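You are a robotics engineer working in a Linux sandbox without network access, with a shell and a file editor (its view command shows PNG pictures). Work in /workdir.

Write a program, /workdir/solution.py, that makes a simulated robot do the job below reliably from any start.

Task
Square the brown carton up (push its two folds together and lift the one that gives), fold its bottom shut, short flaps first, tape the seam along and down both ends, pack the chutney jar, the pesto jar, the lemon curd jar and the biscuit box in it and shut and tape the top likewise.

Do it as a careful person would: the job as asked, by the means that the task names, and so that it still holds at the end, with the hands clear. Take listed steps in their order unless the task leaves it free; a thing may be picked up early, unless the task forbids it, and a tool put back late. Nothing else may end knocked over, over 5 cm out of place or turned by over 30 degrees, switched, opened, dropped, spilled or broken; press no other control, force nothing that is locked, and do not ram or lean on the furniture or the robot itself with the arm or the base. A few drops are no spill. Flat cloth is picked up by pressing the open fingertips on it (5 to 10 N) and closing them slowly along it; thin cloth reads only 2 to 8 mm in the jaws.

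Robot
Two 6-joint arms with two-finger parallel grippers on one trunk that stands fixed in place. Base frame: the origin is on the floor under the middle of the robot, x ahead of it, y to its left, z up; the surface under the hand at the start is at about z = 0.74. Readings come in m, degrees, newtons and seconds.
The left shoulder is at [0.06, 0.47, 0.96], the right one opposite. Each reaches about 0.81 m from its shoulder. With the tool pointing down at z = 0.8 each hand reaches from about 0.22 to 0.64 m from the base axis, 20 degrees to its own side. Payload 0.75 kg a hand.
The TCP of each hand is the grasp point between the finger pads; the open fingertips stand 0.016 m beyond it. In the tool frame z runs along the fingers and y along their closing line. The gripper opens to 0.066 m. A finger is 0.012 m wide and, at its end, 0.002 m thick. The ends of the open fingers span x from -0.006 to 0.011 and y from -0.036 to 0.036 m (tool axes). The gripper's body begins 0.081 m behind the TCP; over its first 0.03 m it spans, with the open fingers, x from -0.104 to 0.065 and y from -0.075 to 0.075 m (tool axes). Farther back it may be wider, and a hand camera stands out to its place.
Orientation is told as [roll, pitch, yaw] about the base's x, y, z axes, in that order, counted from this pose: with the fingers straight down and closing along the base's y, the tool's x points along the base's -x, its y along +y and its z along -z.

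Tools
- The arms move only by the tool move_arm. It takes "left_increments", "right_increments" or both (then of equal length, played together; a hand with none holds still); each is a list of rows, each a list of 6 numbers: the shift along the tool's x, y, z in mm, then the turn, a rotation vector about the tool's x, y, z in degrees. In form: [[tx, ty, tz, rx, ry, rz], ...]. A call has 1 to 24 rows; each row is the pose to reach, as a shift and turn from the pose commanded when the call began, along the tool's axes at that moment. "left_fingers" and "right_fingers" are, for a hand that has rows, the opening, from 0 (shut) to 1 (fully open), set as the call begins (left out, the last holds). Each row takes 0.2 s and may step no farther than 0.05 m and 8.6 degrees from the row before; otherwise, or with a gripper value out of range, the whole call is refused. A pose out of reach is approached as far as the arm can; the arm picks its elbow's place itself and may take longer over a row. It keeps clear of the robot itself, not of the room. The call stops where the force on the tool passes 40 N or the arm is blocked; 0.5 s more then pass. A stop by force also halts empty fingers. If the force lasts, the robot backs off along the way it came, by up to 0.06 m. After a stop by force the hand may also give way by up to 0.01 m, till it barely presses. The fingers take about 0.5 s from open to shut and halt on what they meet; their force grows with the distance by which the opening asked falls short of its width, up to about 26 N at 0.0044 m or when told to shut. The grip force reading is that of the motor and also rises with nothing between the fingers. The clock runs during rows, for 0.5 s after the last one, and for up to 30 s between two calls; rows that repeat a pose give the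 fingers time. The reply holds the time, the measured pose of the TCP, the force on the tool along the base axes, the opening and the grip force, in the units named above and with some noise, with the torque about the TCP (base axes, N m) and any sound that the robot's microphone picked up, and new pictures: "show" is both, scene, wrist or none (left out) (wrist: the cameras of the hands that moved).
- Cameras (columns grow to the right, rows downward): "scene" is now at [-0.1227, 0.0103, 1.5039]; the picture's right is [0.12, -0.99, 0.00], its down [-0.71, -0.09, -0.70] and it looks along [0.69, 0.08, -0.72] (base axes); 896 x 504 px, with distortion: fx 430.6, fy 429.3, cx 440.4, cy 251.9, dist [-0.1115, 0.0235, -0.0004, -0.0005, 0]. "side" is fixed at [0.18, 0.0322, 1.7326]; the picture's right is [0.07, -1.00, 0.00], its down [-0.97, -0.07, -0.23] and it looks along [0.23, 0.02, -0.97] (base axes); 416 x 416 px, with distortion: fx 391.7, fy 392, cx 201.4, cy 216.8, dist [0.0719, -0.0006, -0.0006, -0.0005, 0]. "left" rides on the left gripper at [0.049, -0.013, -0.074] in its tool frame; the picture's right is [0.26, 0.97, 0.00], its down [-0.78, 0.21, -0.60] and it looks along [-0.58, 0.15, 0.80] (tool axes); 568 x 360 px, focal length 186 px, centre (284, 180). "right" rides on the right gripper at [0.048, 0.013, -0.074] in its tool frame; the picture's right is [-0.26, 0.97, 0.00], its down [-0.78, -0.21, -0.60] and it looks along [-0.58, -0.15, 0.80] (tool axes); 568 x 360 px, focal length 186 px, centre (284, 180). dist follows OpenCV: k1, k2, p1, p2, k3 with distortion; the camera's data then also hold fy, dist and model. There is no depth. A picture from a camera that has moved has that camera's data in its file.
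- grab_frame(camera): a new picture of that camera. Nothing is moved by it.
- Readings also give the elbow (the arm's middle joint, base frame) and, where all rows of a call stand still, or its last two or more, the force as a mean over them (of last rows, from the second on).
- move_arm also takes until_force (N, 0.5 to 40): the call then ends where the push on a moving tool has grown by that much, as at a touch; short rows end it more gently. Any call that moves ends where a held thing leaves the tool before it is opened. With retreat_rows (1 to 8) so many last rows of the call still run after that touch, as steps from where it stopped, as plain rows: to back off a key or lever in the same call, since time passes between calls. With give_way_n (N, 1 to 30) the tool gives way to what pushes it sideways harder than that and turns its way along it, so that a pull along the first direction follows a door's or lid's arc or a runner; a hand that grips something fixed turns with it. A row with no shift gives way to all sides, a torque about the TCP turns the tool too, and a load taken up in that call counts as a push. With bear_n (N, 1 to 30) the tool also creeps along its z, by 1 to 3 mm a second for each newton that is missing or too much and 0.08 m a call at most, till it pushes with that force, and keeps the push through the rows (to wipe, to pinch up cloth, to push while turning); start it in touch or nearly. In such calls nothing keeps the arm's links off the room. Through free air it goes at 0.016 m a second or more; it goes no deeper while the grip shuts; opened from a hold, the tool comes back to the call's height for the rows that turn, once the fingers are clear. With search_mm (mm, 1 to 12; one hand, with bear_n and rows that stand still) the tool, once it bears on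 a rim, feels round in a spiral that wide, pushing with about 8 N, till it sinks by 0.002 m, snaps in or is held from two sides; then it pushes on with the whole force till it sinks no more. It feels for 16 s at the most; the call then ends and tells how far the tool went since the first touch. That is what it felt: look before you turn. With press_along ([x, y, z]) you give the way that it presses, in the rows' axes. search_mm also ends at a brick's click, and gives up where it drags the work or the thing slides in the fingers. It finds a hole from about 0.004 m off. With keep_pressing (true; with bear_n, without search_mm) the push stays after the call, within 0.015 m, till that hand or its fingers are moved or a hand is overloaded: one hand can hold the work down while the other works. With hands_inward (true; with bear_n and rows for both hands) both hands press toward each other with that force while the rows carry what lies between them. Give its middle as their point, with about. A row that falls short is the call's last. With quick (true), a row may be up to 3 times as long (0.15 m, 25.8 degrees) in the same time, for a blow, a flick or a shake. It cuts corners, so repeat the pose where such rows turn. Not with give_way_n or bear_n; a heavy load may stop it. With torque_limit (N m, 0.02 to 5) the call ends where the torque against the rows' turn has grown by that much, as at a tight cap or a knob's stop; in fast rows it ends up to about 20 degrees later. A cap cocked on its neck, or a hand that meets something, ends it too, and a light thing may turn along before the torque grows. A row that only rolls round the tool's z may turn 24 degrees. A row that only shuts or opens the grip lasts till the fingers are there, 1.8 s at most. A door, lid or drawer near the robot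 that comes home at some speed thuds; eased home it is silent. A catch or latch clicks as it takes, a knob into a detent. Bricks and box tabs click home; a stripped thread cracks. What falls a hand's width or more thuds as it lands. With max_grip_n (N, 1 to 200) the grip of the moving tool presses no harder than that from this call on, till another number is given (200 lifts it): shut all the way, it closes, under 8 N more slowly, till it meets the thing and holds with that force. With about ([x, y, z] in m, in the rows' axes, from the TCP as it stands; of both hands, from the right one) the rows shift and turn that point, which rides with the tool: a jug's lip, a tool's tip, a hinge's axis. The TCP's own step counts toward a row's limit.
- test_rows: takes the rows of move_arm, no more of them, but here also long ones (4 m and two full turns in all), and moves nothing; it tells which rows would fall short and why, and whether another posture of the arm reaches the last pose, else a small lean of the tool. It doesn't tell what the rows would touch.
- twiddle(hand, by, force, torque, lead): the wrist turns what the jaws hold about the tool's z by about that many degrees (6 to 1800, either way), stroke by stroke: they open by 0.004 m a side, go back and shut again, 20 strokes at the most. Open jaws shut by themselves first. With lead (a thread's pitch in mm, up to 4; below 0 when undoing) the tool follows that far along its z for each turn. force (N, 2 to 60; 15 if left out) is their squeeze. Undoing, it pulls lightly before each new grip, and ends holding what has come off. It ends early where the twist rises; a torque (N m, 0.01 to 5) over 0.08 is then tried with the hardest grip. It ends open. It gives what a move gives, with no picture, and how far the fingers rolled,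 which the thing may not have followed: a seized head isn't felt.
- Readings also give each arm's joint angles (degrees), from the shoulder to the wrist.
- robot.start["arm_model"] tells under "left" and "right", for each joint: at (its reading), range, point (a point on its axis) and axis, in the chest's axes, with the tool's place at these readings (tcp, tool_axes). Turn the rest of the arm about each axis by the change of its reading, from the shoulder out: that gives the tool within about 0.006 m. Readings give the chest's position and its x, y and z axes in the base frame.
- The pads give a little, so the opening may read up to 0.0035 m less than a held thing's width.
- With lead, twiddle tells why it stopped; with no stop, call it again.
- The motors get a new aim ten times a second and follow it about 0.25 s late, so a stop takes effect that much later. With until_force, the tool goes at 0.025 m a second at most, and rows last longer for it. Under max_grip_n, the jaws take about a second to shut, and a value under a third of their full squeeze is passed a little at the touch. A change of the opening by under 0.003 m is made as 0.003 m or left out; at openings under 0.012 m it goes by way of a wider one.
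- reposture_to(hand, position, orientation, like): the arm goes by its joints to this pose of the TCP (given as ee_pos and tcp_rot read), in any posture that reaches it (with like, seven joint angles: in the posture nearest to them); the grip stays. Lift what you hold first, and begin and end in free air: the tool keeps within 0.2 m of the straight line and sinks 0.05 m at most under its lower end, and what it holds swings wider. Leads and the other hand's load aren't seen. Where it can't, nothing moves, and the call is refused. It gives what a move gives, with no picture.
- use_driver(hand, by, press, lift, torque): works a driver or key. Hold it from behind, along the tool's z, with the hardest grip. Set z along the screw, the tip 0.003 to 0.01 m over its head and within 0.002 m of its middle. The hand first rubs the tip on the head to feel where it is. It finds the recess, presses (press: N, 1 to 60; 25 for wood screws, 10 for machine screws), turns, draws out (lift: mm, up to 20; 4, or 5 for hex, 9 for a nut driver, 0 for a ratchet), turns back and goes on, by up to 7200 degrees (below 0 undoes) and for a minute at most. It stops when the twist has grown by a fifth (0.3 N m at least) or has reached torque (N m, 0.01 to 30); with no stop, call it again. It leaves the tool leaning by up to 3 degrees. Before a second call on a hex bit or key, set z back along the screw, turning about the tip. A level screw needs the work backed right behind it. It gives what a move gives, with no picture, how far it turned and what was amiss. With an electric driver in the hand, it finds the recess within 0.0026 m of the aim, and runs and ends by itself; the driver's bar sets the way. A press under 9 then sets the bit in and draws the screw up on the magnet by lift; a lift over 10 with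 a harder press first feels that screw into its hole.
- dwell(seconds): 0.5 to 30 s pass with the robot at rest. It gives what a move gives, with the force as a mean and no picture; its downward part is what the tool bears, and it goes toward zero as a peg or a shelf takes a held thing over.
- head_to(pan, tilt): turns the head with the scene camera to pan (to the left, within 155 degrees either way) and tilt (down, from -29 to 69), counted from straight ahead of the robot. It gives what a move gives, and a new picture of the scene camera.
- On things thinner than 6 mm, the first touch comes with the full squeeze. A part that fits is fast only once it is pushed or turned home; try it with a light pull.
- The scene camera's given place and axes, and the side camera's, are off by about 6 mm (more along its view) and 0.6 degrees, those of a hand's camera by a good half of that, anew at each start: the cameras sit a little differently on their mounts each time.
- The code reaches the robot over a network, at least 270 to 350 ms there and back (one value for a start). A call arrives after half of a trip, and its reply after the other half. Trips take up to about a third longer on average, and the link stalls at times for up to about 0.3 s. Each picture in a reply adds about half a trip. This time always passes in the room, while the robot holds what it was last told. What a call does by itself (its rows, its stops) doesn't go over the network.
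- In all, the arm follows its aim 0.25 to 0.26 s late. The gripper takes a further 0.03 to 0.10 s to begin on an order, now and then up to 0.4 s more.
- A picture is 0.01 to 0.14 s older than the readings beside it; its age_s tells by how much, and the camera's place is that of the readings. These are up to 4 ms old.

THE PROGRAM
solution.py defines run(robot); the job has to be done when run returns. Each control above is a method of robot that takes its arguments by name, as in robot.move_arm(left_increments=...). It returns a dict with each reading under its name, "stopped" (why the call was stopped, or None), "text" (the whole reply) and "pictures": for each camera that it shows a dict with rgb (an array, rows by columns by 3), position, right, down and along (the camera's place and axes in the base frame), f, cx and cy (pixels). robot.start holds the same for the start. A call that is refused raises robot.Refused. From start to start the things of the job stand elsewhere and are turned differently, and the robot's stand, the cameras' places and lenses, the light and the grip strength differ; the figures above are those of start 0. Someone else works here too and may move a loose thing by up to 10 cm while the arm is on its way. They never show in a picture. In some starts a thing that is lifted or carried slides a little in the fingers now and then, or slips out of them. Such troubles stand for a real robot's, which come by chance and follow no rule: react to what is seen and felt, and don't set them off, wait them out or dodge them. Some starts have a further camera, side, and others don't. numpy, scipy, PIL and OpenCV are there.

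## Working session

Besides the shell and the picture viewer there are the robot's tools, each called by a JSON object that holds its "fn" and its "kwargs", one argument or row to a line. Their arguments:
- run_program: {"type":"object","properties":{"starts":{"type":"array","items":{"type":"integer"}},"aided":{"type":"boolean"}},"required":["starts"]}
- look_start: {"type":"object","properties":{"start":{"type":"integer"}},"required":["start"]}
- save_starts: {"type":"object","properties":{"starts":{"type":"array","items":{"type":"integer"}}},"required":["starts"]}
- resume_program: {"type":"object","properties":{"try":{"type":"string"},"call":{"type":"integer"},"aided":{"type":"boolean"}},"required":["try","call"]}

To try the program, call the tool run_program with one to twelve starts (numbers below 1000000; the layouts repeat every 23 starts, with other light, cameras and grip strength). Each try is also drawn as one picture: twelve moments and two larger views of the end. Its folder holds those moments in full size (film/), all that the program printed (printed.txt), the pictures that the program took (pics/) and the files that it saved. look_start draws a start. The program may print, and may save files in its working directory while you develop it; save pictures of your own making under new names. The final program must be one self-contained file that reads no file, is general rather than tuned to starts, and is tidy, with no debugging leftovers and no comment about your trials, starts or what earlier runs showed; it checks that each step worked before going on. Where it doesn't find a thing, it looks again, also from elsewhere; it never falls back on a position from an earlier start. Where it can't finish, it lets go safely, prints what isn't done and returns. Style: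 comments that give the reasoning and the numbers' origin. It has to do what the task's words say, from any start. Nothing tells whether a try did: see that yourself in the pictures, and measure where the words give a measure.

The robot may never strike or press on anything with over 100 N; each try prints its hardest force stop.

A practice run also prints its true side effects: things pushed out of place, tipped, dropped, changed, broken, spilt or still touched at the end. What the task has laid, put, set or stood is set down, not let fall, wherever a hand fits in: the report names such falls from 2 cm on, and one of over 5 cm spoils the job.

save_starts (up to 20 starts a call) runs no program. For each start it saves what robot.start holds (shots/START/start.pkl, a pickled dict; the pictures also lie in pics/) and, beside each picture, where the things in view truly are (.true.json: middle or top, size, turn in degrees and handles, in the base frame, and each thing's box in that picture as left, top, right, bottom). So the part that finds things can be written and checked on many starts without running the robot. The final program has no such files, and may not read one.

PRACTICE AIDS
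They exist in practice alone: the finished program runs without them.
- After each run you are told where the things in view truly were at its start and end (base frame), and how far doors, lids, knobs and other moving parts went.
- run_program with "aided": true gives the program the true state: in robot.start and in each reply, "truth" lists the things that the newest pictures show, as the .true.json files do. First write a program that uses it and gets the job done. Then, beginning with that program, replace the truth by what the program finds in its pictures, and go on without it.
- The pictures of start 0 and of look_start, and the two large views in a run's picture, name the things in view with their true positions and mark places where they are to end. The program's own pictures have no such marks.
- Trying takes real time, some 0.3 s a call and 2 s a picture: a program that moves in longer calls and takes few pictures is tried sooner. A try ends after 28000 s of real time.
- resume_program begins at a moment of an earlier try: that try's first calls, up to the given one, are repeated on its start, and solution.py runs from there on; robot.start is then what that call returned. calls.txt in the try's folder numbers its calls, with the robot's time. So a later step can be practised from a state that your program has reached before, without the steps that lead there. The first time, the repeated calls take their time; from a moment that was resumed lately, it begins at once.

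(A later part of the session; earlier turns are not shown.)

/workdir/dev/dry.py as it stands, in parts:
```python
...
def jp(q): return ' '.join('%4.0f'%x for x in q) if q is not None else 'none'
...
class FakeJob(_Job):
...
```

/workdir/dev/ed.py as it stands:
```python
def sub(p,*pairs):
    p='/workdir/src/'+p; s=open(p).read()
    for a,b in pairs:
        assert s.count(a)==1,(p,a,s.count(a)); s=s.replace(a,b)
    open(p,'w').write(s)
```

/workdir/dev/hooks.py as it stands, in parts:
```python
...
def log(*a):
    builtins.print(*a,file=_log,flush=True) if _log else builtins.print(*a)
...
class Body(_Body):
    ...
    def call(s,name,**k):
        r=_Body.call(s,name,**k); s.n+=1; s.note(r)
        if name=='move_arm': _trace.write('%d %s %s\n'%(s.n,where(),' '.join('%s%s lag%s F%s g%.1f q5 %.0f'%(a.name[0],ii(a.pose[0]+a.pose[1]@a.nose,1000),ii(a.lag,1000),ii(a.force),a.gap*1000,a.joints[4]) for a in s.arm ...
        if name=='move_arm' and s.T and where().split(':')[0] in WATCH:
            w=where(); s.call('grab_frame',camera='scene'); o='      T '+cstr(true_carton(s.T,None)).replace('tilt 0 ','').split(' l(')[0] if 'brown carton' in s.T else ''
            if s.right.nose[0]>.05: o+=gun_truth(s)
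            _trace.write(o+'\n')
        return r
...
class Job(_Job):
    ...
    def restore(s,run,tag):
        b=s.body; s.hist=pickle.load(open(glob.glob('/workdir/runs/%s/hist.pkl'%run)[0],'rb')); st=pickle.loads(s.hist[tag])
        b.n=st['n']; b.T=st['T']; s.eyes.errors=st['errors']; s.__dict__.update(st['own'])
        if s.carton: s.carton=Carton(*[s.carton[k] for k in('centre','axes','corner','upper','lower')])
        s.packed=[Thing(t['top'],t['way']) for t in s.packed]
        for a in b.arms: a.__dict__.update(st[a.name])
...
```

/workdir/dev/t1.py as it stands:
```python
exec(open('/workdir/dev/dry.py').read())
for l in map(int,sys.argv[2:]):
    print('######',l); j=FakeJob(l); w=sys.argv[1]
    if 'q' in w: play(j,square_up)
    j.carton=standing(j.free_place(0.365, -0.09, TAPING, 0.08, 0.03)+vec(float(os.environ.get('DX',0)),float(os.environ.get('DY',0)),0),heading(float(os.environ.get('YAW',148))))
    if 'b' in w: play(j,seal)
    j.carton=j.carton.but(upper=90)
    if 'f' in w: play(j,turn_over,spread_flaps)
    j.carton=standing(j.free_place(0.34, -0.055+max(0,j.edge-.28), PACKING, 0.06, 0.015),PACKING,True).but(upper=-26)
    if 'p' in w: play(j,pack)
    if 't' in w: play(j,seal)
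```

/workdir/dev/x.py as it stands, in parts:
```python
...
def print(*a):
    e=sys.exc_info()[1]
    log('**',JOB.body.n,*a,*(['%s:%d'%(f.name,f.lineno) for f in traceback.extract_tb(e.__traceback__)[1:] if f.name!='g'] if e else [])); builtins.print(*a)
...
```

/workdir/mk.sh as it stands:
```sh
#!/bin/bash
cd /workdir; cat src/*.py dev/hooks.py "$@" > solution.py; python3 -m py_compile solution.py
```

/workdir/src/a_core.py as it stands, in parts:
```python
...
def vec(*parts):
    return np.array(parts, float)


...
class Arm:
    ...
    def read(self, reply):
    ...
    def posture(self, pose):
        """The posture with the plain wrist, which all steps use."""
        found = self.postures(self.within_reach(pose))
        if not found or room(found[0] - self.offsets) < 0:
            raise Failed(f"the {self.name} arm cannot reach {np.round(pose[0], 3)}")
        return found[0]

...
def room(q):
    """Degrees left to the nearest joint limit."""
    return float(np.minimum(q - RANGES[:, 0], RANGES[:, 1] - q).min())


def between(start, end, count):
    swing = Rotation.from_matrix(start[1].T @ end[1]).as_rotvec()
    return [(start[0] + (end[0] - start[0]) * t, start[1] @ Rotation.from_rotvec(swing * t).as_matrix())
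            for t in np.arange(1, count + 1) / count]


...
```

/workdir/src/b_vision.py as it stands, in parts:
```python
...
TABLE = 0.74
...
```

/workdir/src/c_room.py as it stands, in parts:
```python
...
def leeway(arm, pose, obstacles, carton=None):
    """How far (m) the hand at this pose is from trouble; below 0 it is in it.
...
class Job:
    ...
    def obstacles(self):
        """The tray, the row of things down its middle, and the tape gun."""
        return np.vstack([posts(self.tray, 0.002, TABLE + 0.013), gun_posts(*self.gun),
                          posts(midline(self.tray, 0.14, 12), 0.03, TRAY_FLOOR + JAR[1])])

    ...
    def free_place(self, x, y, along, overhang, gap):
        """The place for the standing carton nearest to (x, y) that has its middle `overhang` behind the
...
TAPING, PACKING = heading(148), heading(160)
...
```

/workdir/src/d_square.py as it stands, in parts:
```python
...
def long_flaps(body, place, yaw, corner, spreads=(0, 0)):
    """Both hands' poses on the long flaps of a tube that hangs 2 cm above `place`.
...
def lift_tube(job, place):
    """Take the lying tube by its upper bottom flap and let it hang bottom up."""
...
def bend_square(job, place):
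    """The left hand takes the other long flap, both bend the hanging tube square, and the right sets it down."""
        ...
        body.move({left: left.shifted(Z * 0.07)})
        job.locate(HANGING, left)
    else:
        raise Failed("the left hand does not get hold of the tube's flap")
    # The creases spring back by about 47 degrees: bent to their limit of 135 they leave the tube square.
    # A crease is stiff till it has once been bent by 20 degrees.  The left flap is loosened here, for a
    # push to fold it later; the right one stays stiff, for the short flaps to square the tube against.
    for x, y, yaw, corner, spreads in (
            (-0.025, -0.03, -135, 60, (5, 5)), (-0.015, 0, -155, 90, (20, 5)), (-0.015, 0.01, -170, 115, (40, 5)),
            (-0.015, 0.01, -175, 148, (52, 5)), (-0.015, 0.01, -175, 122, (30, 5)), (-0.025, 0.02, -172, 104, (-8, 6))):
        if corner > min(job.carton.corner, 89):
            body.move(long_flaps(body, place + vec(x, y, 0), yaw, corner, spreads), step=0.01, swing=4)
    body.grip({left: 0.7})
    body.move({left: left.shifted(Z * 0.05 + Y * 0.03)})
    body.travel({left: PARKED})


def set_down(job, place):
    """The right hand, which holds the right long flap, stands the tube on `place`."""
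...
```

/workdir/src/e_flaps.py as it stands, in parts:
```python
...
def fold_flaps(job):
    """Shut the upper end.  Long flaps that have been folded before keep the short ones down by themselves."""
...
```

```bash
cd /workdir && sed -n 15,60p runs/117_start62/log.txt | cut -c1-170; ./TR 117_start62 226 244; echo; grep -h -E "fold_left_flap:|set_down" runs/117_start{48,5,52,47,22}/log.txt | cut -c1-130 | head -40
```

```text
== lift_tube call 152 t 261
#154 lift_tube:1266 sh(97) T (459 -173 780) yaw -78 tilt 90 c29 u(-0 0 0 0) | d(-2 0 -1) r(0 -0 0) c0 u(0 1 1 -1)
#163 lift_tube:1282 sh(93) T (316 -130 879) yaw -112 tilt 5 c29 u(-0 0 -5 0) | d(2 -1 0) r(0 1 0) c1 u(0 3 4 -1)
#180 set_down:1332 sh(87) T (385 -98 877) yaw 147 tilt 5 c82 u(-0 -2 -4 -4) | d(-6 1 5) r(-0 -0 0) c-2 u(-1 3 4 1)
#189 set_down:1338 sh(92) T (385 -88 866) yaw 147 tilt 0 c81 u(-0 -2 -1 -4) | d(0 -0 -1) r(-0 0 1) c-1 u(1 14 1 1)
#190 seal:1828 sh(93) T (385 -88 866) yaw 147 tilt 0 c81 u(-0 -2 -1 -4) | d(0 -0 -1) r(-0 0 1) c-1 u(1 16 1 1)
== fold_flaps call 190 t 328
#192 take_flaps:1421 sh(94) T (385 -88 866) yaw 147 tilt 0 c81 u(-0 -2 -1 -4) | d(0 -0 -1) r(-0 0 1) c-1 u(3 1 0 0)
#200 loosen_short_flaps:1449 sh(91) T (390 -90 866) yaw 147 tilt 0 c81 u(15 -1 -4 -4) | d(-1 0 -1) r(0 0 0) c-1 u(3 0 -0 0)
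== fold_short_flaps call 200 t 345
#201 fold_short_flaps:1492 sh(91) T (390 -90 866) yaw 147 tilt 0 c81 u(15 -1 -4 -4) | d(-0 -0 -1) r(0 0 0) c-1 u(3 0 -0 0)
#204 check_unmoved:1411 sh(89) T (390 -90 866) yaw 147 tilt 0 c81 u(15 -1 -4 -4) | d(0 -0 -1) r(0 0 0) c-1 u(3 0 -0 0)
#215 fold_short_flaps:1501 sh(93) T (382 -93 866) yaw 144 tilt 0 c87 u(103 91 -4 -5) | d(1 0 -1) r(0 -0 0) c-0 u(-3 -2 0 1)
#217 fold_short_flaps:1509 sh(91) T (379 -92 866) yaw 143 tilt 0 c87 u(56 47 -4 -5) | d(-0 -0 -2) r(0 -0 0) c-1 u(-4 3 1 0)
#224 fold_short_flaps:1501 sh(90) T (379 -93 866) yaw 142 tilt 0 c88 u(105 91 -4 -5) | d(1 -0 -2) r(0 0 0) c-0 u(2 -2 -0 1)
== fold_left_flap call 228 t 386
#229 fold_left_flap:1543 sh(91) T (379 -94 866) yaw 142 tilt 0 c88 u(95 95 -4 -5) | d(1 0 -2) r(0 0 0) c-1 u(-5 -6 0 0)
#244 fold_left_flap:1557 sh(68 28 44) x3 T (364 -114 865) yaw 142 tilt 1 c87 u(97 96 -4 17) l(1 -1 10 -3) | d(3 1 -2) r(0 0 -0) c-1 u(-7 -8 0 46)
** 244 While shutting and taping the bottom: the left flap jams, and the carton slides. seal:1835 fold_flaps:1623 fold_left_flap:1558
== let_go call 244 t 405
#252 seal:1828 sh(92) T (365 -116 866) yaw 141 tilt 0 c89 u(60 66 -4 3) | d(1 -0 -3) r(0 0 1) c-0 u(-10 -10 1 -0)
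== fold_flaps' call 252 t 422
#253 loosen_short_flaps:1449 sh(91) T (365 -116 866) yaw 141 tilt 0 c89 u(60 66 -4 3) | d(1 -0 -3) r(0 0 0) c-0 u(-10 -7 0 -0)
== fold_short_flaps' call 253 t 422
#254 fold_short_flaps:1492 sh(92) T (365 -116 866) yaw 141 tilt 0 c89 u(60 66 -4 3) | d(1 -0 -3) r(0 0 0) c-0 u(-10 -6 0 -0)
#257 check_unmoved:1411 sh(90) T (365 -116 866) yaw 141 tilt 0 c89 u(60 66 -4 3) | d(2 -0 -4) r(0 1 0) c-0 u(-10 -5 -0 0)
#265 fold_short_flaps:1501 sh(85) T (369 -118 867) yaw 142 tilt 0 c88 u(106 92 -4 3) | d(1 0 -4) r(-0 0 0) c-0 u(-1 -4 -0 1)
== fold_left_flap' call 269 t 450
#270 fold_left_flap:1543 sh(90) T (369 -118 866) yaw 142 tilt 0 c88 u(96 96 -4 3) | d(2 -0 -3) r(-0 0 0) c-0 u(-6 -7 -0 0)
** 270 While shutting and taping the bottom: the left arm cannot reach [0.467 0.007 1.016]. seal:1835 fold_flaps:1623 fold_left_flap:1553 travel:346 move:293 aim:194
== let_go' call 270 t 450
#278 seal:1828 sh(91) T (370 -118 866) yaw 142 tilt 0 c88 u(62 65 -4 3) | d(2 -1 -4) r(0 0 0) c-0 u(23 13 0 -0)
== fold_flaps'' call 278 t 460
#279 loosen_short_flaps:1449 sh(91) T (370 -118 866) yaw 142 tilt 0 c88 u(62 65 -4 3) | d(2 -1 -4) r(0 0 0) c0 u(23 11 0 -0)
== fold_short_flaps'' call 279 t 460
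#280 fold_short_flaps:1492 sh(91) T (370 -118 866) yaw 142 tilt 0 c88 u(62 65 -4 3) | d(3 -1 -4) r(0 0 0) c0 u(23 9 0 -0)
#283 check_unmoved:1411 sh(91) T (370 -118 866) yaw 142 tilt 0 c88 u(62 65 -4 3) | d(3 -1 -4) r(0 0 0) c0 u(23 8 0 1)
#291 fold_short_flaps:1501 sh(89) T (373 -121 866) yaw 142 tilt 0 c88 u(108 94 -4 3) | d(3 -0 -4) r(0 0 0) c0 u(-1 -5 0 1)
== fold_left_flap'' call 295 t 488
#296 fold_left_flap:1543 sh(91) T (373 -121 866) yaw 142 tilt 0 c88 u(97 97 -4 3) | d(3 -0 -4) r(0 0 0) c-0 u(-7 -9 0 -0)
** 296 While shutting and taping the bottom: the left arm cannot reach [0.475 0.003 1.02 ]. seal:1835 fold_flaps:1623 fold_left_flap:1553 travel:343 posture:165
== let_go'' call 296 t 488
#304 seal:1828 sh(92) T (374 -121 866) yaw 142 tilt 0 c88 u(64 65 -4 3) | d(3 -0 -5) r(0 0 0) c0 u(26 15 0 -1)
== fold_flaps''' call 304 t 499
#305 loosen_short_flaps:1449 sh(92) T (374 -121 866) yaw 142 tilt 0 c88 u(64 65 -4 3) | d(3 -0 -5) r(0 0 0) c0 u(26 12 0 -1)
== fold_short_flaps''' call 305 t 499

226 fold_short_flaps:1514 r(364 -106 910) lag(2 0 3) F(0 1 7)
227 fold_short_flaps:1515 l(275 107 1064) lag(-0 0 1) F(2 -6 -1)
228 fold_short_flaps:1516 l(299 269 1065) lag(0 1 1) F(-3 4 -5)
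230 fold_left_flap:1553 l(466 20 1017) lag(-0 0 2) F(-15 8 0)
231 fold_left_flap:1554 l(447 -4 968) lag(1 1 1) F(-10 7 1)
232 fold_left_flap:1554 l(447 -5 967) lag(1 1 2) F(-14 9 1)
233 fold_left_flap:1556 l(430 -20 974) lag(11 8 -1) F(11 -7 -3)
234 fold_left_flap:1556 l(426 -30 980) lag(6 5 -3) F(16 -8 -3)
235 fold_left_flap:1556 l(424 -34 981) lag(1 0 -3) F(2 1 -2)
236 fold_left_flap:1556 l(420 -41 979) lag(-2 -2 -3) F(6 0 -0)
237 fold_left_flap:1556 l(416 -46 979) lag(-4 -5 -6) F(-10 13 1)
238 fold_left_flap:1556 l(415 -52 970) lag(-9 -6 -1) F(-2 8 6)
239 fold_left_flap:1556 l(413 -58 965) lag(-12 -8 -3) F(-2 9 6)
240 fold_left_flap:1556 l(411 -63 951) lag(-16 -11 0) F(5 3 8)
241 fold_left_flap:1556 l(411 -64 945) lag(-18 -12 1) F(-8 14 7)

#301 set_down:1332 sh(94) T (376 -93 880) yaw 149 tilt 4 c82 u(0 -1 -3 -5) | d(-4 -2 5) r(-0 -0 0) c-1 u(-0 -3 3 2)
#308 set_down:1338 sh(94) T (370 -84 866) yaw 148 tilt 0 c82 u(0 -1 -0 -5) | d(-2 -2 -1) r(0 0 -0) c-0 u(1 7 1 -0)
#349 fold_left_flap:1543 sh(96) T (377 -92 866) yaw 146 tilt 0 c88 u(95 96 -2 -9) | d(-2 -3 -1) r(0 0 0) c-0 u(-5 -7 0 -0)
#362 fold_left_flap:1557 sh(98) T (376 -94 866) yaw 146 tilt 0 c87 u(97 98 -2 58) | d(-1 -2 -1) r(0 0 -0) c0 u(-7 -11 1 4)
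#718 fold_left_flap:1543 sh(92) T (340 -118 792) yaw 148 tilt 0 c93 u(97 97 -22 -21) | d(-2 -2 -1) r(0 0 -1) c-0 u(-7 -9 0 -1)
#731 fold_left_flap:1557 sh(95) T (340 -118 792) yaw 148 tilt 0 c93 u(98 98 -22 62) | d(-2 -2 -1) r(0 0 -1) c0 u(-8 -11 1 2)
#448 set_down:1332 sh(91) T (366 -94 883) yaw 148 tilt 4 c82 u(-0 -1 -5 -5) | d(7 0 1) r(-1 -0 0) c-0 u(-0 2 5 1)
#453 set_down:1338 sh(93) T (355 -93 866) yaw 149 tilt 0 c82 u(-0 -1 -2 -5) | d(8 -1 -1) r(-0 -0 0) c-0 u(0 -3 4 0)
#494 fold_left_flap:1543 sh(95) T (364 -109 866) yaw 146 tilt 0 c87 u(92 93 -2 -10) | d(8 0 -2) r(-1 0 0) c-1 u(-2 -3 -0 0)
#507 fold_left_flap:1557 sh(97) T (364 -110 866) yaw 146 tilt 0 c87 u(94 95 -2 51) | d(7 0 -2) r(-0 -0 0) c-0 u(-4 -6 1 8)
#858 fold_left_flap:1543 sh(97) T (330 -118 792) yaw 147 tilt 0 c92 u(94 95 -22 -22) | d(7 -1 -1) r(-0 -0 -0) c-0 u(-4 -7 1 -0)
#871 fold_left_flap:1557 sh(97) T (330 -118 792) yaw 147 tilt 0 c92 u(96 96 -22 62) | d(7 -1 -1) r(-0 -0 -0) c-0 u(-6 -9 1 -2)
#158 set_down:1332 sh(90) T (382 -89 877) yaw 148 tilt 5 c82 u(-0 -1 -3 -4) | d(-5 -5 4) r(-1 -0 -1) c-2 u(0 4 3 1)
#164 set_down:1338 sh(89) T (380 -80 866) yaw 148 tilt 0 c82 u(-0 -1 -1 -4) | d(-2 -6 -0) r(-0 0 -1) c-0 u(0 -5 2 0)
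#205 fold_left_flap:1543 sh(92) T (379 -87 866) yaw 145 tilt 0 c88 u(94 95 -4 -8) | d(-2 -6 -1) r(-0 -0 -0) c-1 u(-4 -6 1 -0)
#218 fold_left_flap:1557 sh(93) T (378 -93 866) yaw 145 tilt 0 c87 u(96 97 -4 51) l(1 -1 5 1) | d(-3 -6 -2) r(-0 -0 -1) c-0 u(-6 -
#575 fold_left_flap:1543 sh(87) T (358 -112 792) yaw 148 tilt 0 c93 u(96 96 -21 -22) | d(-2 -7 -2) r(-0 0 -1) c0 u(-6 -7 1 -1)
#588 fold_left_flap:1557 sh(87) T (358 -112 792) yaw 148 tilt 0 c93 u(97 97 -21 66) | d(-2 -7 -2) r(0 0 -1) c0 u(-7 -10 1 -2)
#163 set_down:1332 sh(94) T (371 -93 878) yaw 148 tilt 5 c83 u(-0 -1 -4 -4) | d(-0 -1 1) r(-1 0 -0) c-1 u(0 2 4 2)
#168 set_down:1338 sh(96) T (366 -88 866) yaw 148 tilt 0 c82 u(-0 -1 -2 -4) | d(1 -1 -1) r(-0 0 -0) c-0 u(0 5 1 0)
#222 fold_left_flap:1543 sh(97) T (358 -96 866) yaw 145 tilt 0 c87 u(96 96 -4 -9) | d(3 -2 -2) r(0 0 -0) c-0 u(-6 -8 0 -0)
#235 fold_left_flap:1557 sh(97) T (357 -98 866) yaw 145 tilt 0 c87 u(98 97 -4 56) | d(3 -2 -3) r(0 0 -0) c0 u(-8 -12 1 6)
#178 set_down:1332 sh(94) T (369 -94 880) yaw 148 tilt 5 c83 u(0 -2 -4 -4) | d(2 1 2) r(-1 0 0) c-1 u(-0 2 4 2)
#185 set_down:1338 sh(95) T (364 -85 866) yaw 147 tilt 0 c82 u(0 -1 -0 -4) | d(3 -0 -1) r(-0 0 0) c-0 u(1 7 3 0)
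#235 fold_left_flap:1543 sh(96) T (351 -82 866) yaw 146 tilt 0 c87 u(96 95 -3 -8) | d(4 0 -2) r(0 0 0) c-0 u(-6 -7 0 -0)
#248 fold_left_flap:1557 sh(97) T (350 -84 866) yaw 145 tilt 0 c87 u(97 97 -3 59) | d(4 0 -2) r(0 -0 1) c0 u(-7 -9 1 4)
```

```bash
cd /workdir && python3 - <<'E'
exec(open('/workdir/dev/ed.py').read())
sub('d_square.py',("""            (-0.025, -0.03, -135, 60, (5, 5)), (-0.015, 0, -155, 90, (20, 5)), (-0.015, 0.01, -170, 115, (40, 5)),
            (-0.015, 0.01, -175, 148, (52, 5)), (-0.015, 0.01, -175, 122, (30, 5)), (-0.025, 0.02, -172, 104, (-8, 6))):""",
"""            (-0.025, -0.03, -135, 60, (5, 5)), (-0.015, 0, -155, 90, (35, 5)), (-0.015, 0, -170, 115, (68, 5)),
            (-0.015, 0.01, -175, 148, (52, 5)), (-0.015, 0.01, -175, 122, (30, 5)), (-0.025, 0.02, -172, 104, (-8, 6))):"""))
E
for l in 3 10 11 16; do CL=.03 BAD=.025 python3 dev/t1.py q $l | grep bend_sq | cut -c1-170; done
cat > dev/u5.py <<'E'
WATCH=('bend_square','fold_left_flap')
def run(robot):
    global JOB; JOB=job=Job(robot); job.restore('117_start62','lift_tube')
    try:
        place = job.free_place(0.365, -0.09, TAPING, 0.08, 0.03)
        bending = vec(0.345, place[1] + 0.01, TABLE)
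        lift_tube(job,bending); bend_square(job,bending); set_down(job,place); fold_flaps(job)
    except Failed as e: log(e)
    job.body.call('head_to',pan=150,tilt=-25)
E
./mk.sh dev/x.py dev/u5.py
```

```text
bend_square:333 l   48   13  121  120   34  -48 (321 19 948) room 55 q5 18 step 20 rad 0.34 sp 425 m0.67 
bend_square:333 l   61   46   34   -3  105   68 (332 10 969) room 21 q5 55 step 9 rad 0.44 sp 594 m0.96 hh 0.006
bend_square:333 r   49   12   89    5   75   40 (329 -136 969) room 49 q5 75 step 1 rad 0.41 sp 487 m0.71 hh 0.006
bend_square:333 l   48   13  121  120   34  -48 (321 19 948) room 55 q5 18 step 20 rad 0.34 sp 425 m0.67 
bend_square:333 l   61   46   34   -3  105   68 (332 10 969) room 21 q5 55 step 9 rad 0.44 sp 594 m0.96 hh 0.006
bend_square:333 r   49   12   89    5   75   40 (329 -136 969) room 49 q5 75 step 1 rad 0.41 sp 487 m0.71 hh 0.006
bend_square:333 l   48   13  121  120   34  -48 (321 19 948) room 55 q5 18 step 20 rad 0.34 sp 425 m0.67 
bend_square:333 l   61   46   34   -3  105   68 (332 10 969) room 21 q5 55 step 9 rad 0.44 sp 594 m0.96 hh 0.006
bend_square:333 r   49   12   89    5   75   40 (329 -136 969) room 49 q5 75 step 1 rad 0.41 sp 487 m0.71 hh 0.006
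```

```bash
cd /workdir && cat > dev/t12.py <<'E'
exec(open('/workdir/dev/dry.py').read())
import ast
j=FakeJob(10); b=j.body
for py in (-.09,-.12):
  place=vec(.345,py+.01,TABLE)
  for stages in ast.literal_eval(sys.argv[1]):
    print('--'); prev=None
    for x,y,yaw,c,sp in stages:
        P=long_flaps(b,place+vec(x,y,0),yaw,c,sp); o=''
        for a in b.arms:
            qs=[a.posture(p) for p in between(prev[a],P[a],12)] if prev else [a.posture(P[a])]
            o+=' | %s q5min %.0f room %.0f lee %.3f'%(jp(qs[-1]),min(q[4] for q in qs),min(room(q) for q in qs),leeway(a,P[a],j.obstacles()))
        prev=P; print(yaw,c,sp,o)
E
python3 dev/t12.py "[[(-0.025,-0.03,-135,60,(5,5)),(-0.015,0,-155,90,(20,5)),(-0.015,0.01,-170,115,(40,5)),(-0.015,0.01,-175,148,(52,5)),(-0.015,0.01,-175,122,(30,5))],[(-0.025,-0.03,-135,60,(5,5)),(-0.015,0,-160,90,(20,5)),(-0.015,0.01,-178,115,(40,5)),(-0.015,0.01,-180,120,(68,5)),(-0.015,0.01,-178,148,(52,5)),(-0.015,0.01,-175,122,(30,5))]]"
```

```text
--
-135 60 (5, 5)  |   61   37   49   -1   89  106 q5min 89 room 33 lee 0.098 |   43    6   98    5   77   -4 q5min 77 room 49 lee 0.147
-155 90 (20, 5)  |   58   20   80    3   60   83 q5min 60 room 35 lee 0.136 |   45   12   89    5   77   19 q5min 77 room 49 lee 0.146
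-170 115 (40, 5)  |   53   11  101   31   35   42 q5min 35 room 51 lee 0.059 |   47   15   84    4   77   36 q5min 77 room 49 lee 0.146
-175 148 (52, 5)  |   54   12  108   65   27    7 q5min 27 room 58 lee 0.036 |   47   22   73    4   81   42 q5min 78 room 45 lee 0.136
-175 122 (30, 5)  |   54   17   88   19   50   50 q5min 28 room 53 lee 0.106 |   47   16   84    4   77   41 q5min 77 room 46 lee 0.146
--
-135 60 (5, 5)  |   61   37   49   -1   89  106 q5min 89 room 33 lee 0.098 |   43    6   98    5   77   -4 q5min 77 room 49 lee 0.147
-160 90 (20, 5)  |   57   21   78    5   61   75 q5min 61 room 34 lee 0.137 |   46   11   91    5   76   25 q5min 76 room 49 lee 0.148
-178 115 (40, 5)  |   49   15   97   37   42   29 q5min 42 room 50 lee 0.081 |   47   13   87    4   76   45 q5min 76 room 50 lee 0.148
-180 120 (68, 5)  |   42   17  116  101   45  -38 q5min 36 room 53 lee 0.090 |   47   14   86    3   76   47 q5min 76 room 50 lee 0.148
-178 148 (52, 5)  |   52   13  107   65   31    4 q5min 31 room 54 lee 0.047 |   47   22   75    4   80   45 q5min 76 room 46 lee 0.138
-175 122 (30, 5)  |   54   17   88   19   50   50 q5min 31 room 53 lee 0.106 |   47   16   84    4   77   41 q5min 77 room 46 lee 0.146
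--
-135 60 (5, 5)  |   63   46   33   -2   95  108 q5min 95 room 24 lee -1.000 |   39    2  102    5   76   -7 q5min 76 room 50 lee 0.149
-155 90 (20, 5)  |   60   26   71    2   63   85 q5min 63 room 25 lee 0.133 |   42    8   94    5   76   16 q5min 76 room 50 lee 0.150
-170 115 (40, 5)  |   55   16   95   28   35   47 q5min 35 room 46 lee 0.060 |   44   11   90    4   76   33 q5min 76 room 50 lee 0.150
-175 148 (52, 5)  |   56   16  102   61   26   13 q5min 26 room 54 lee 0.033 |   44   18   80    4   79   39 q5min 76 room 47 lee 0.142
-175 122 (30, 5)  |   56   22   81   18   52   54 q5min 27 room 48 lee 0.111 |   44   12   90    4   76   38 q5min 76 room 48 lee 0.151
--
-135 60 (5, 5)  |   63   46   33   -2   95  108 q5min 95 room 24 lee -1.000 |   39    2  102    5   76   -7 q5min 76 room 50 lee 0.149
-160 90 (20, 5)  |   59   27   69    4   64   78 q5min 64 room 25 lee 0.130 |   43    7   96    5   75   22 q5min 75 room 50 lee 0.148
-178 115 (40, 5)  |   52   19   91   35   42   33 q5min 42 room 44 lee 0.081 |   45    9   93    4   75   42 q5min 75 room 51 lee 0.148
-180 120 (68, 5)  |   45   20  111  102   42  -36 q5min 35 room 50 lee 0.081 |   45   10   92    4   75   44 q5min 75 room 51 lee 0.148
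-178 148 (52, 5)  |   55   17  101   61   30   10 q5min 30 room 51 lee 0.044 |   44   17   81    4   78   42 q5min 75 room 48 lee 0.144
-175 122 (30, 5)  |   56   22   81   18   52   54 q5min 30 room 48 lee 0.111 |   44   12   90    4   76   38 q5min 76 room 48 lee 0.151
```

```bash
cd /workdir && python3 - <<'E'
exec(open('/workdir/dev/ed.py').read())
sub('d_square.py',("""            (-0.025, -0.03, -135, 60, (5, 5)), (-0.015, 0, -155, 90, (35, 5)), (-0.015, 0, -170, 115, (68, 5)),
            (-0.015, 0.01, -175, 148, (52, 5)), (-0.015, 0.01, -175, 122, (30, 5)), (-0.025, 0.02, -172, 104, (-8, 6))):""",
"""            (-0.025, -0.03, -135, 60, (5, 5)), (-0.015, 0, -160, 90, (20, 5)), (-0.015, 0.01, -178, 112, (40, 5)),
            (-0.015, 0.01, -180, 118, (68, 5)), (-0.015, 0.01, -177, 148, (52, 5)), (-0.015, 0.01, -175, 122, (30, 5)),
            (-0.025, 0.02, -172, 104, (-8, 6))):"""))
E
./mk.sh dev/x.py dev/u5.py
```

```text
(no output)
```

{"fn": "resume_program", "kwargs": {
  "try": "117_start62",
  "call": 152,
  "aided": true
}}

```text
start 62: the program ran to its end; ended at 470 s after 149 calls; force stops 0; side effects: carton back bottom is still touched; carton front bottom is still touched; picture: runs/121_start62/film.png
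truly, at the start (base frame, m): chutney jar middle [0.663, 0.129, 0.778], turned 78.0 degrees; brown carton inside top [0.489, -0.097, 0.818], turned -125.0 degrees; pesto jar middle [0.583, 0.135, 0.778], turned 87.0 degrees; lemon curd jar middle [0.503, 0.141, 0.778], turned 96.0 degrees; biscuit box middle [0.423, 0.148, 0.774], turned 86.0 degrees; brown carton back bottom flap middle [0.367, -0.194, 0.751], turned to 0.0 degrees (shut 90.0, open 0.0); brown carton back wall middle [0.44, -0.245, 0.751], turned to 178.0 degrees (shut 90.0, open 0.0); brown carton front bottom flap middle [0.453, -0.071, 0.742], turned to 0.0 degrees (shut 90.0, open 0.0); brown carton left bottom flap middle [0.471, -0.053, 0.748], turned to 0.0 degrees (shut 90.0, open 0.0); pantry tray middle [0.535, 0.139, 0.746], turned 86.0 degrees; brown carton left wall middle [0.54, -0.102, 0.748], turned to 2.0 degrees (shut 90.0, open 0.0); brown carton back top flap middle [0.513, -0.296, 0.751], turned to 0.0 degrees (shut 90.0, open 0.0); brown carton front top flap middle [0.599, -0.173, 0.742], turned to 0.0 degrees (shut 90.0, open 0.0); brown carton left top flap middle [0.61, -0.15, 0.748], turned to 0.0 degrees (shut 90.0, open 0.0); red tape gun middle [0.487, -0.469, 0.769], turned 12.0 degrees; yellow napkin middle [0.521, 0.499, 0.742], its own corners [[0.7, 0.323, 0.74], [0.701, 0.676, 0.74], [0.34, 0.673, 0.74], [0.34, 0.324, 0.74]], 100% lying open
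truly, at the end (base frame, m): chutney jar middle [0.663, 0.129, 0.778], turned 78.0 degrees; brown carton inside top [0.39, -0.109, 0.911], turned 147.0 degrees; pesto jar middle [0.583, 0.135, 0.778], turned 87.0 degrees; lemon curd jar middle [0.503, 0.141, 0.778], turned 96.0 degrees; biscuit box middle [0.423, 0.148, 0.774], turned 86.0 degrees; brown carton right bottom flap middle [0.333, -0.074, 0.913], turned to 90.0 degrees (shut 90.0, open 0.0); brown carton back bottom flap middle [0.364, -0.137, 0.917], turned to 90.3 degrees (shut 90.0, open 0.0); brown carton front bottom flap middle [0.411, -0.076, 0.917], turned to 90.3 degrees (shut 90.0, open 0.0); brown carton back wall middle [0.343, -0.17, 0.866], turned to 92.6 degrees (shut 90.0, open 0.0); brown carton left bottom flap middle [0.442, -0.14, 0.913], turned to 90.0 degrees (shut 90.0, open 0.0); brown carton left wall middle [0.473, -0.162, 0.866], turned to 87.4 degrees (shut 90.0, open 0.0); brown carton back top flap middle [0.344, -0.169, 0.778], turned to 1.2 degrees (shut 90.0, open 0.0); brown carton front top flap middle [0.431, -0.045, 0.778], turned to 2.2 degrees (shut 90.0, open 0.0); brown carton left top flap middle [0.474, -0.163, 0.782], turned to -1.3 degrees (shut 90.0, open 0.0); pantry tray middle [0.535, 0.139, 0.746], turned 86.0 degrees; red tape gun middle [0.487, -0.469, 0.769], turned 12.0 degrees
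truly, parts that move: brown carton back bottom flap turns from 90 (shut) to 0 (open) degrees: 0 at the start, -12.5 to 90.3 on the way, 90.3 at the end; brown carton back wall turns from 90 (shut) to 0 (open) degrees: 178 at the start, 45 to 178 on the way, 92.6 at the end; brown carton front bottom flap turns from 90 (shut) to 0 (open) degrees: 0 at the start, -56.5 to 90.3 on the way, 90.3 at the end; brown carton left bottom flap turns from 90 (shut) to 0 (open) degrees: 0 at the start, -1.5 to 97 on the way, 90 at the end; brown carton left wall turns from 90 (shut) to 0 (open) degrees: 2 at the start, 2 to 135 on the way, 87.4 at the end; brown carton back top flap turns from 90 (shut) to 0 (open) degrees: 0 at the start, -1.5 to 4.8 on the way, 1.2 at the end; brown carton front top flap turns from 90 (shut) to 0 (open) degrees: 0 at the start, -1.3 to 4.9 on the way, 2.2 at the end; brown carton left top flap turns from 90 (shut) to 0 (open) degrees: 0 at the start, -1.3 to 0 on the way, -1.3 at the end
```

```bash
cd /workdir && ./TR 121_start62 172 330 | grep -E "bend_sq|fold_left" | cut -c1-200; cat runs/121_start62/log.txt | cut -c1-150
```

```text
172 bend_square:1332 l(318 -21 958) lag(1 1 -1) F(-2 6 0) g2.5 T (315 -134 877) yaw -113 tilt 4 c28 u(-0 -2 -2 2)
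174 bend_square:1348 l(331 -5 967) lag(-4 -2 2) F(10 -15 2) g2.5 r(328 -197 971) lag(-1 -1 -2) F(-5 -4 -3) g2.5 T (324 -109 883) yaw -134 tilt 2 c56 u(-0 -2 -4 -4)
176 bend_square:1348 l(344 19 962) lag(-6 -4 5) F(8 -10 -1) g2.8 r(338 -158 970) lag(0 -2 -1) F(-4 -5 0) g2.5 T (334 -79 880) yaw -159 tilt 3 c85 u(-0 -2 -6 -13)
178 bend_square:1348 l(345 26 955) lag(-6 -5 6) F(8 -7 -3) g3.1 r(341 -141 970) lag(-1 -1 -1) F(-5 -8 -1) g2.5 T (335 -70 879) yaw -178 tilt 4 c108 u(-0 -2 -8 -29)
180 bend_square:1348 l(340 31 943) lag(-5 -3 5) F(2 0 2) g3.1 r(347 -139 970) lag(-2 0 -1) F(-7 -8 -1) g2.5 T (335 -72 879) yaw 179 tilt 5 c116 u(-0 -2 -7 -56)
182 bend_square:1348 l(321 7 949) lag(-18 -11 6) F(3 7 -6) g3.1 r(383 -122 968) lag(-7 11 1) F(-8 -12 -2) g2.8 T (344 -76 878) yaw -174 tilt 6 c135 u(-0 -1 -6 -40)
184 bend_square:1348 l(325 11 963) lag(-2 -1 1) F(-5 8 -2) g2.5 r(358 -138 968) lag(-3 3 1) F(7 7 0) g2.5 T (333 -72 881) yaw -175 tilt 3 c121 u(-0 -1 -5 -29)
186 bend_square:1348 l(334 11 969) lag(-2 -1 -0) F(-7 16 -3) g2.5 r(331 -138 966) lag(-3 2 3) F(7 4 -2) g2.5 T (323 -62 880) yaw -173 tilt 2 c104 u(-0 -1 -4 4)
188 bend_square:1349 l(335 11 966) lag(-2 -1 2) F(7 -14 6) g45.9 T (347 -57 879) yaw -173 tilt 2 c85 u(-0 -1 -4 -8)
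190 bend_square:1350 l(333 41 1019) lag(-1 -1 -0) F(9 -15 4) g45.9 T (344 -53 880) yaw -172 tilt 2 c85 u(-0 -1 -4 -8)
192 bend_square:1351 l(299 268 1066) lag(-0 2 -1) F(5 -4 4) g45.9 T (343 -53 881) yaw -172 tilt 2 c85 u(-0 -1 -4 -8)
243 fold_left_flap:1583 l(469 24 1017) lag(1 -1 2) F(-10 5 0) T (390 -97 866) yaw 146 c88 u(95 96 -3 -8)
245 fold_left_flap:1584 l(451 -6 967) lag(2 3 2) F(1 -1 3) T (390 -97 866) yaw 146 c88 u(95 96 -3 -8)
247 fold_left_flap:1584 l(456 -1 966) lag(-2 -2 4) F(7 -5 -3) T (390 -97 866) yaw 146 c88 u(95 96 -3 -8)
249 fold_left_flap:1586 l(437 -19 975) lag(10 7 -3) F(12 -6 -4) T (390 -98 866) yaw 146 c88 u(96 96 -3 -8)
251 fold_left_flap:1586 l(434 -27 976) lag(5 2 1) F(5 -2 -3) T (390 -98 867) yaw 146 c88 u(96 96 -3 -4)
253 fold_left_flap:1586 l(431 -34 979) lag(1 -1 -1) F(-0 4 -4) T (390 -98 867) yaw 146 c88 u(96 96 -3 3)
255 fold_left_flap:1586 l(428 -41 981) lag(-2 -3 -5) F(-6 10 -0) T (390 -98 866) yaw 146 tilt 1 c87 u(96 97 -3 8)
257 fold_left_flap:1586 l(422 -51 974) lag(-2 -1 -1) F(-6 8 4) T (390 -99 866) yaw 146 c87 u(96 97 -3 20)
259 fold_left_flap:1586 l(420 -58 970) lag(-5 -3 -1) F(-4 8 4) T (390 -100 866) yaw 146 c87 u(96 97 -3 27)
261 fold_left_flap:1586 l(417 -64 966) lag(-6 -4 -4) F(3 4 5) T (389 -100 866) yaw 146 c87 u(96 97 -3 36)
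263 fold_left_flap:1586 l(413 -71 959) lag(-6 -3 -4) F(-0 5 8) T (389 -100 866) yaw 146 c87 u(96 97 -3 47)
265 fold_left_flap:1586 l(411 -74 955) lag(-6 -4 -6) F(-6 10 9) T (389 -100 866) yaw 146 c87 u(96 97 -3 51)
268 fold_left_flap:1589 r(373 -121 1013) lag(-1 -1 0) F(1 2 -4) T (389 -100 866) yaw 146 c87 u(86 89 -3 54)
270 fold_left_flap:1590 l(407 -79 946) lag(-6 -5 -11) F(1 4 4) T (389 -100 866) yaw 147 c87 u(86 89 -3 56)
272 fold_left_flap:1590 l(403 -85 920) lag(-4 -1 -2) F(-5 5 5) T (385 -107 866) yaw 147 c87 u(90 90 -3 89)
274 fold_left_flap:1590 l(403 -85 919) lag(-4 -1 -8) F(-5 5 12) T (385 -107 866) yaw 147 c87 u(90 90 -3 90)
== lift_tube' call 152 t 262
#154 lift_tube:1292 sh(98) T (459 -173 780) yaw -78 tilt 90 c29 u(-0 0 0 0) | d(-2 0 -1) r(0 0 0) c0 u(0 1 1 -1)
#163 lift_tube:1308 sh(91) T (315 -133 876) yaw -112 tilt 4 c28 u(-0 0 -4 0) | d(2 -1 1) r(-0 1 -0) c1 u(1 3 4 -1)
#196 set_down:1359 sh(81) T (380 -95 875) yaw 148 tilt 5 c84 u(-0 -1 -4 -8) | d(-7 2 7) r(-1 -0 0) c-3 u(-1 3 4 3)
#204 set_down:1365 sh(89) T (385 -86 866) yaw 148 tilt 0 c85 u(-0 -1 -0 -8) | d(-1 0 -1) r(-0 0 0) c-1 u(2 6 3 0)
== fold_flaps'''' call 204 t 336
#206 take_flaps:1448 sh(89) T (385 -86 866) yaw 148 tilt 0 c85 u(-0 -1 -0 -8) | d(-0 0 -1) r(-0 0 0) c-1 u(1 0 1 0)
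#215 take_flaps:1448 sh(89) T (386 -87 866) yaw 149 tilt 0 c83 u(-0 15 -0 -8) | d(1 -0 -1) r(0 0 1) c-1 u(2 1 0 0)
#223 loosen_short_flaps:1476 sh(86) T (390 -89 866) yaw 150 tilt 0 c82 u(15 15 -3 -8) | d(1 -1 -1) r(0 0 0) c-0 u(3 1 0 0)
== fold_short_flaps'''' call 223 t 369
#224 fold_short_flaps:1520 sh(86) T (390 -89 866) yaw 150 tilt 0 c82 u(15 15 -3 -8) | d(1 -1 -1) r(0 0 0) c-0 u(3 1 0 0)
#227 check_unmoved:1438 sh(85) T (390 -89 866) yaw 150 tilt 0 c82 u(15 15 -3 -8) | d(1 -0 -1) r(-0 0 0) c0 u(3 1 -0 6)
#237 fold_short_flaps:1529 sh(89) T (391 -97 866) yaw 146 tilt 0 c88 u(105 91 -3 -8) | d(1 0 -2) r(0 -0 0) c-0 u(-5 0 0 1)
== fold_left_flap'''' call 241 t 396
#242 fold_left_flap:1573 sh(91) T (391 -97 866) yaw 146 tilt 0 c88 u(95 95 -3 -8) | d(0 -0 -2) r(0 -0 0) c-0 u(-5 -5 1 -0)
#267 fold_left_flap:1587 sh(93) T (389 -100 866) yaw 146 tilt 0 c87 u(96 97 -3 51) | d(1 -0 -2) r(1 -0 0) c-0 u(-6 -8 2 9)
#277 fold_right_flap:1597 sh(95) T (385 -107 866) yaw 147 tilt 0 c87 u(90 90 -3 90) | d(1 -0 -3) r(0 -0 0) c-0 u(0 -5 1 1)
#290 hold_seam:1623 sh(94) T (389 -105 866) yaw 147 tilt 0 c87 u(90 90 90 90) l(1 -1 -1 4) | d(-0 -0 -3) r(-0 0 0) c-1 u(0 -6 -0 1)
#300 hold_seam:1642 sh(96) T (388 -107 866) yaw 147 tilt 0 c87 u(90 90 90 90) | d(1 -0 -3) r(-0 0 0) c-0 u(0 -4 -0 1)
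```

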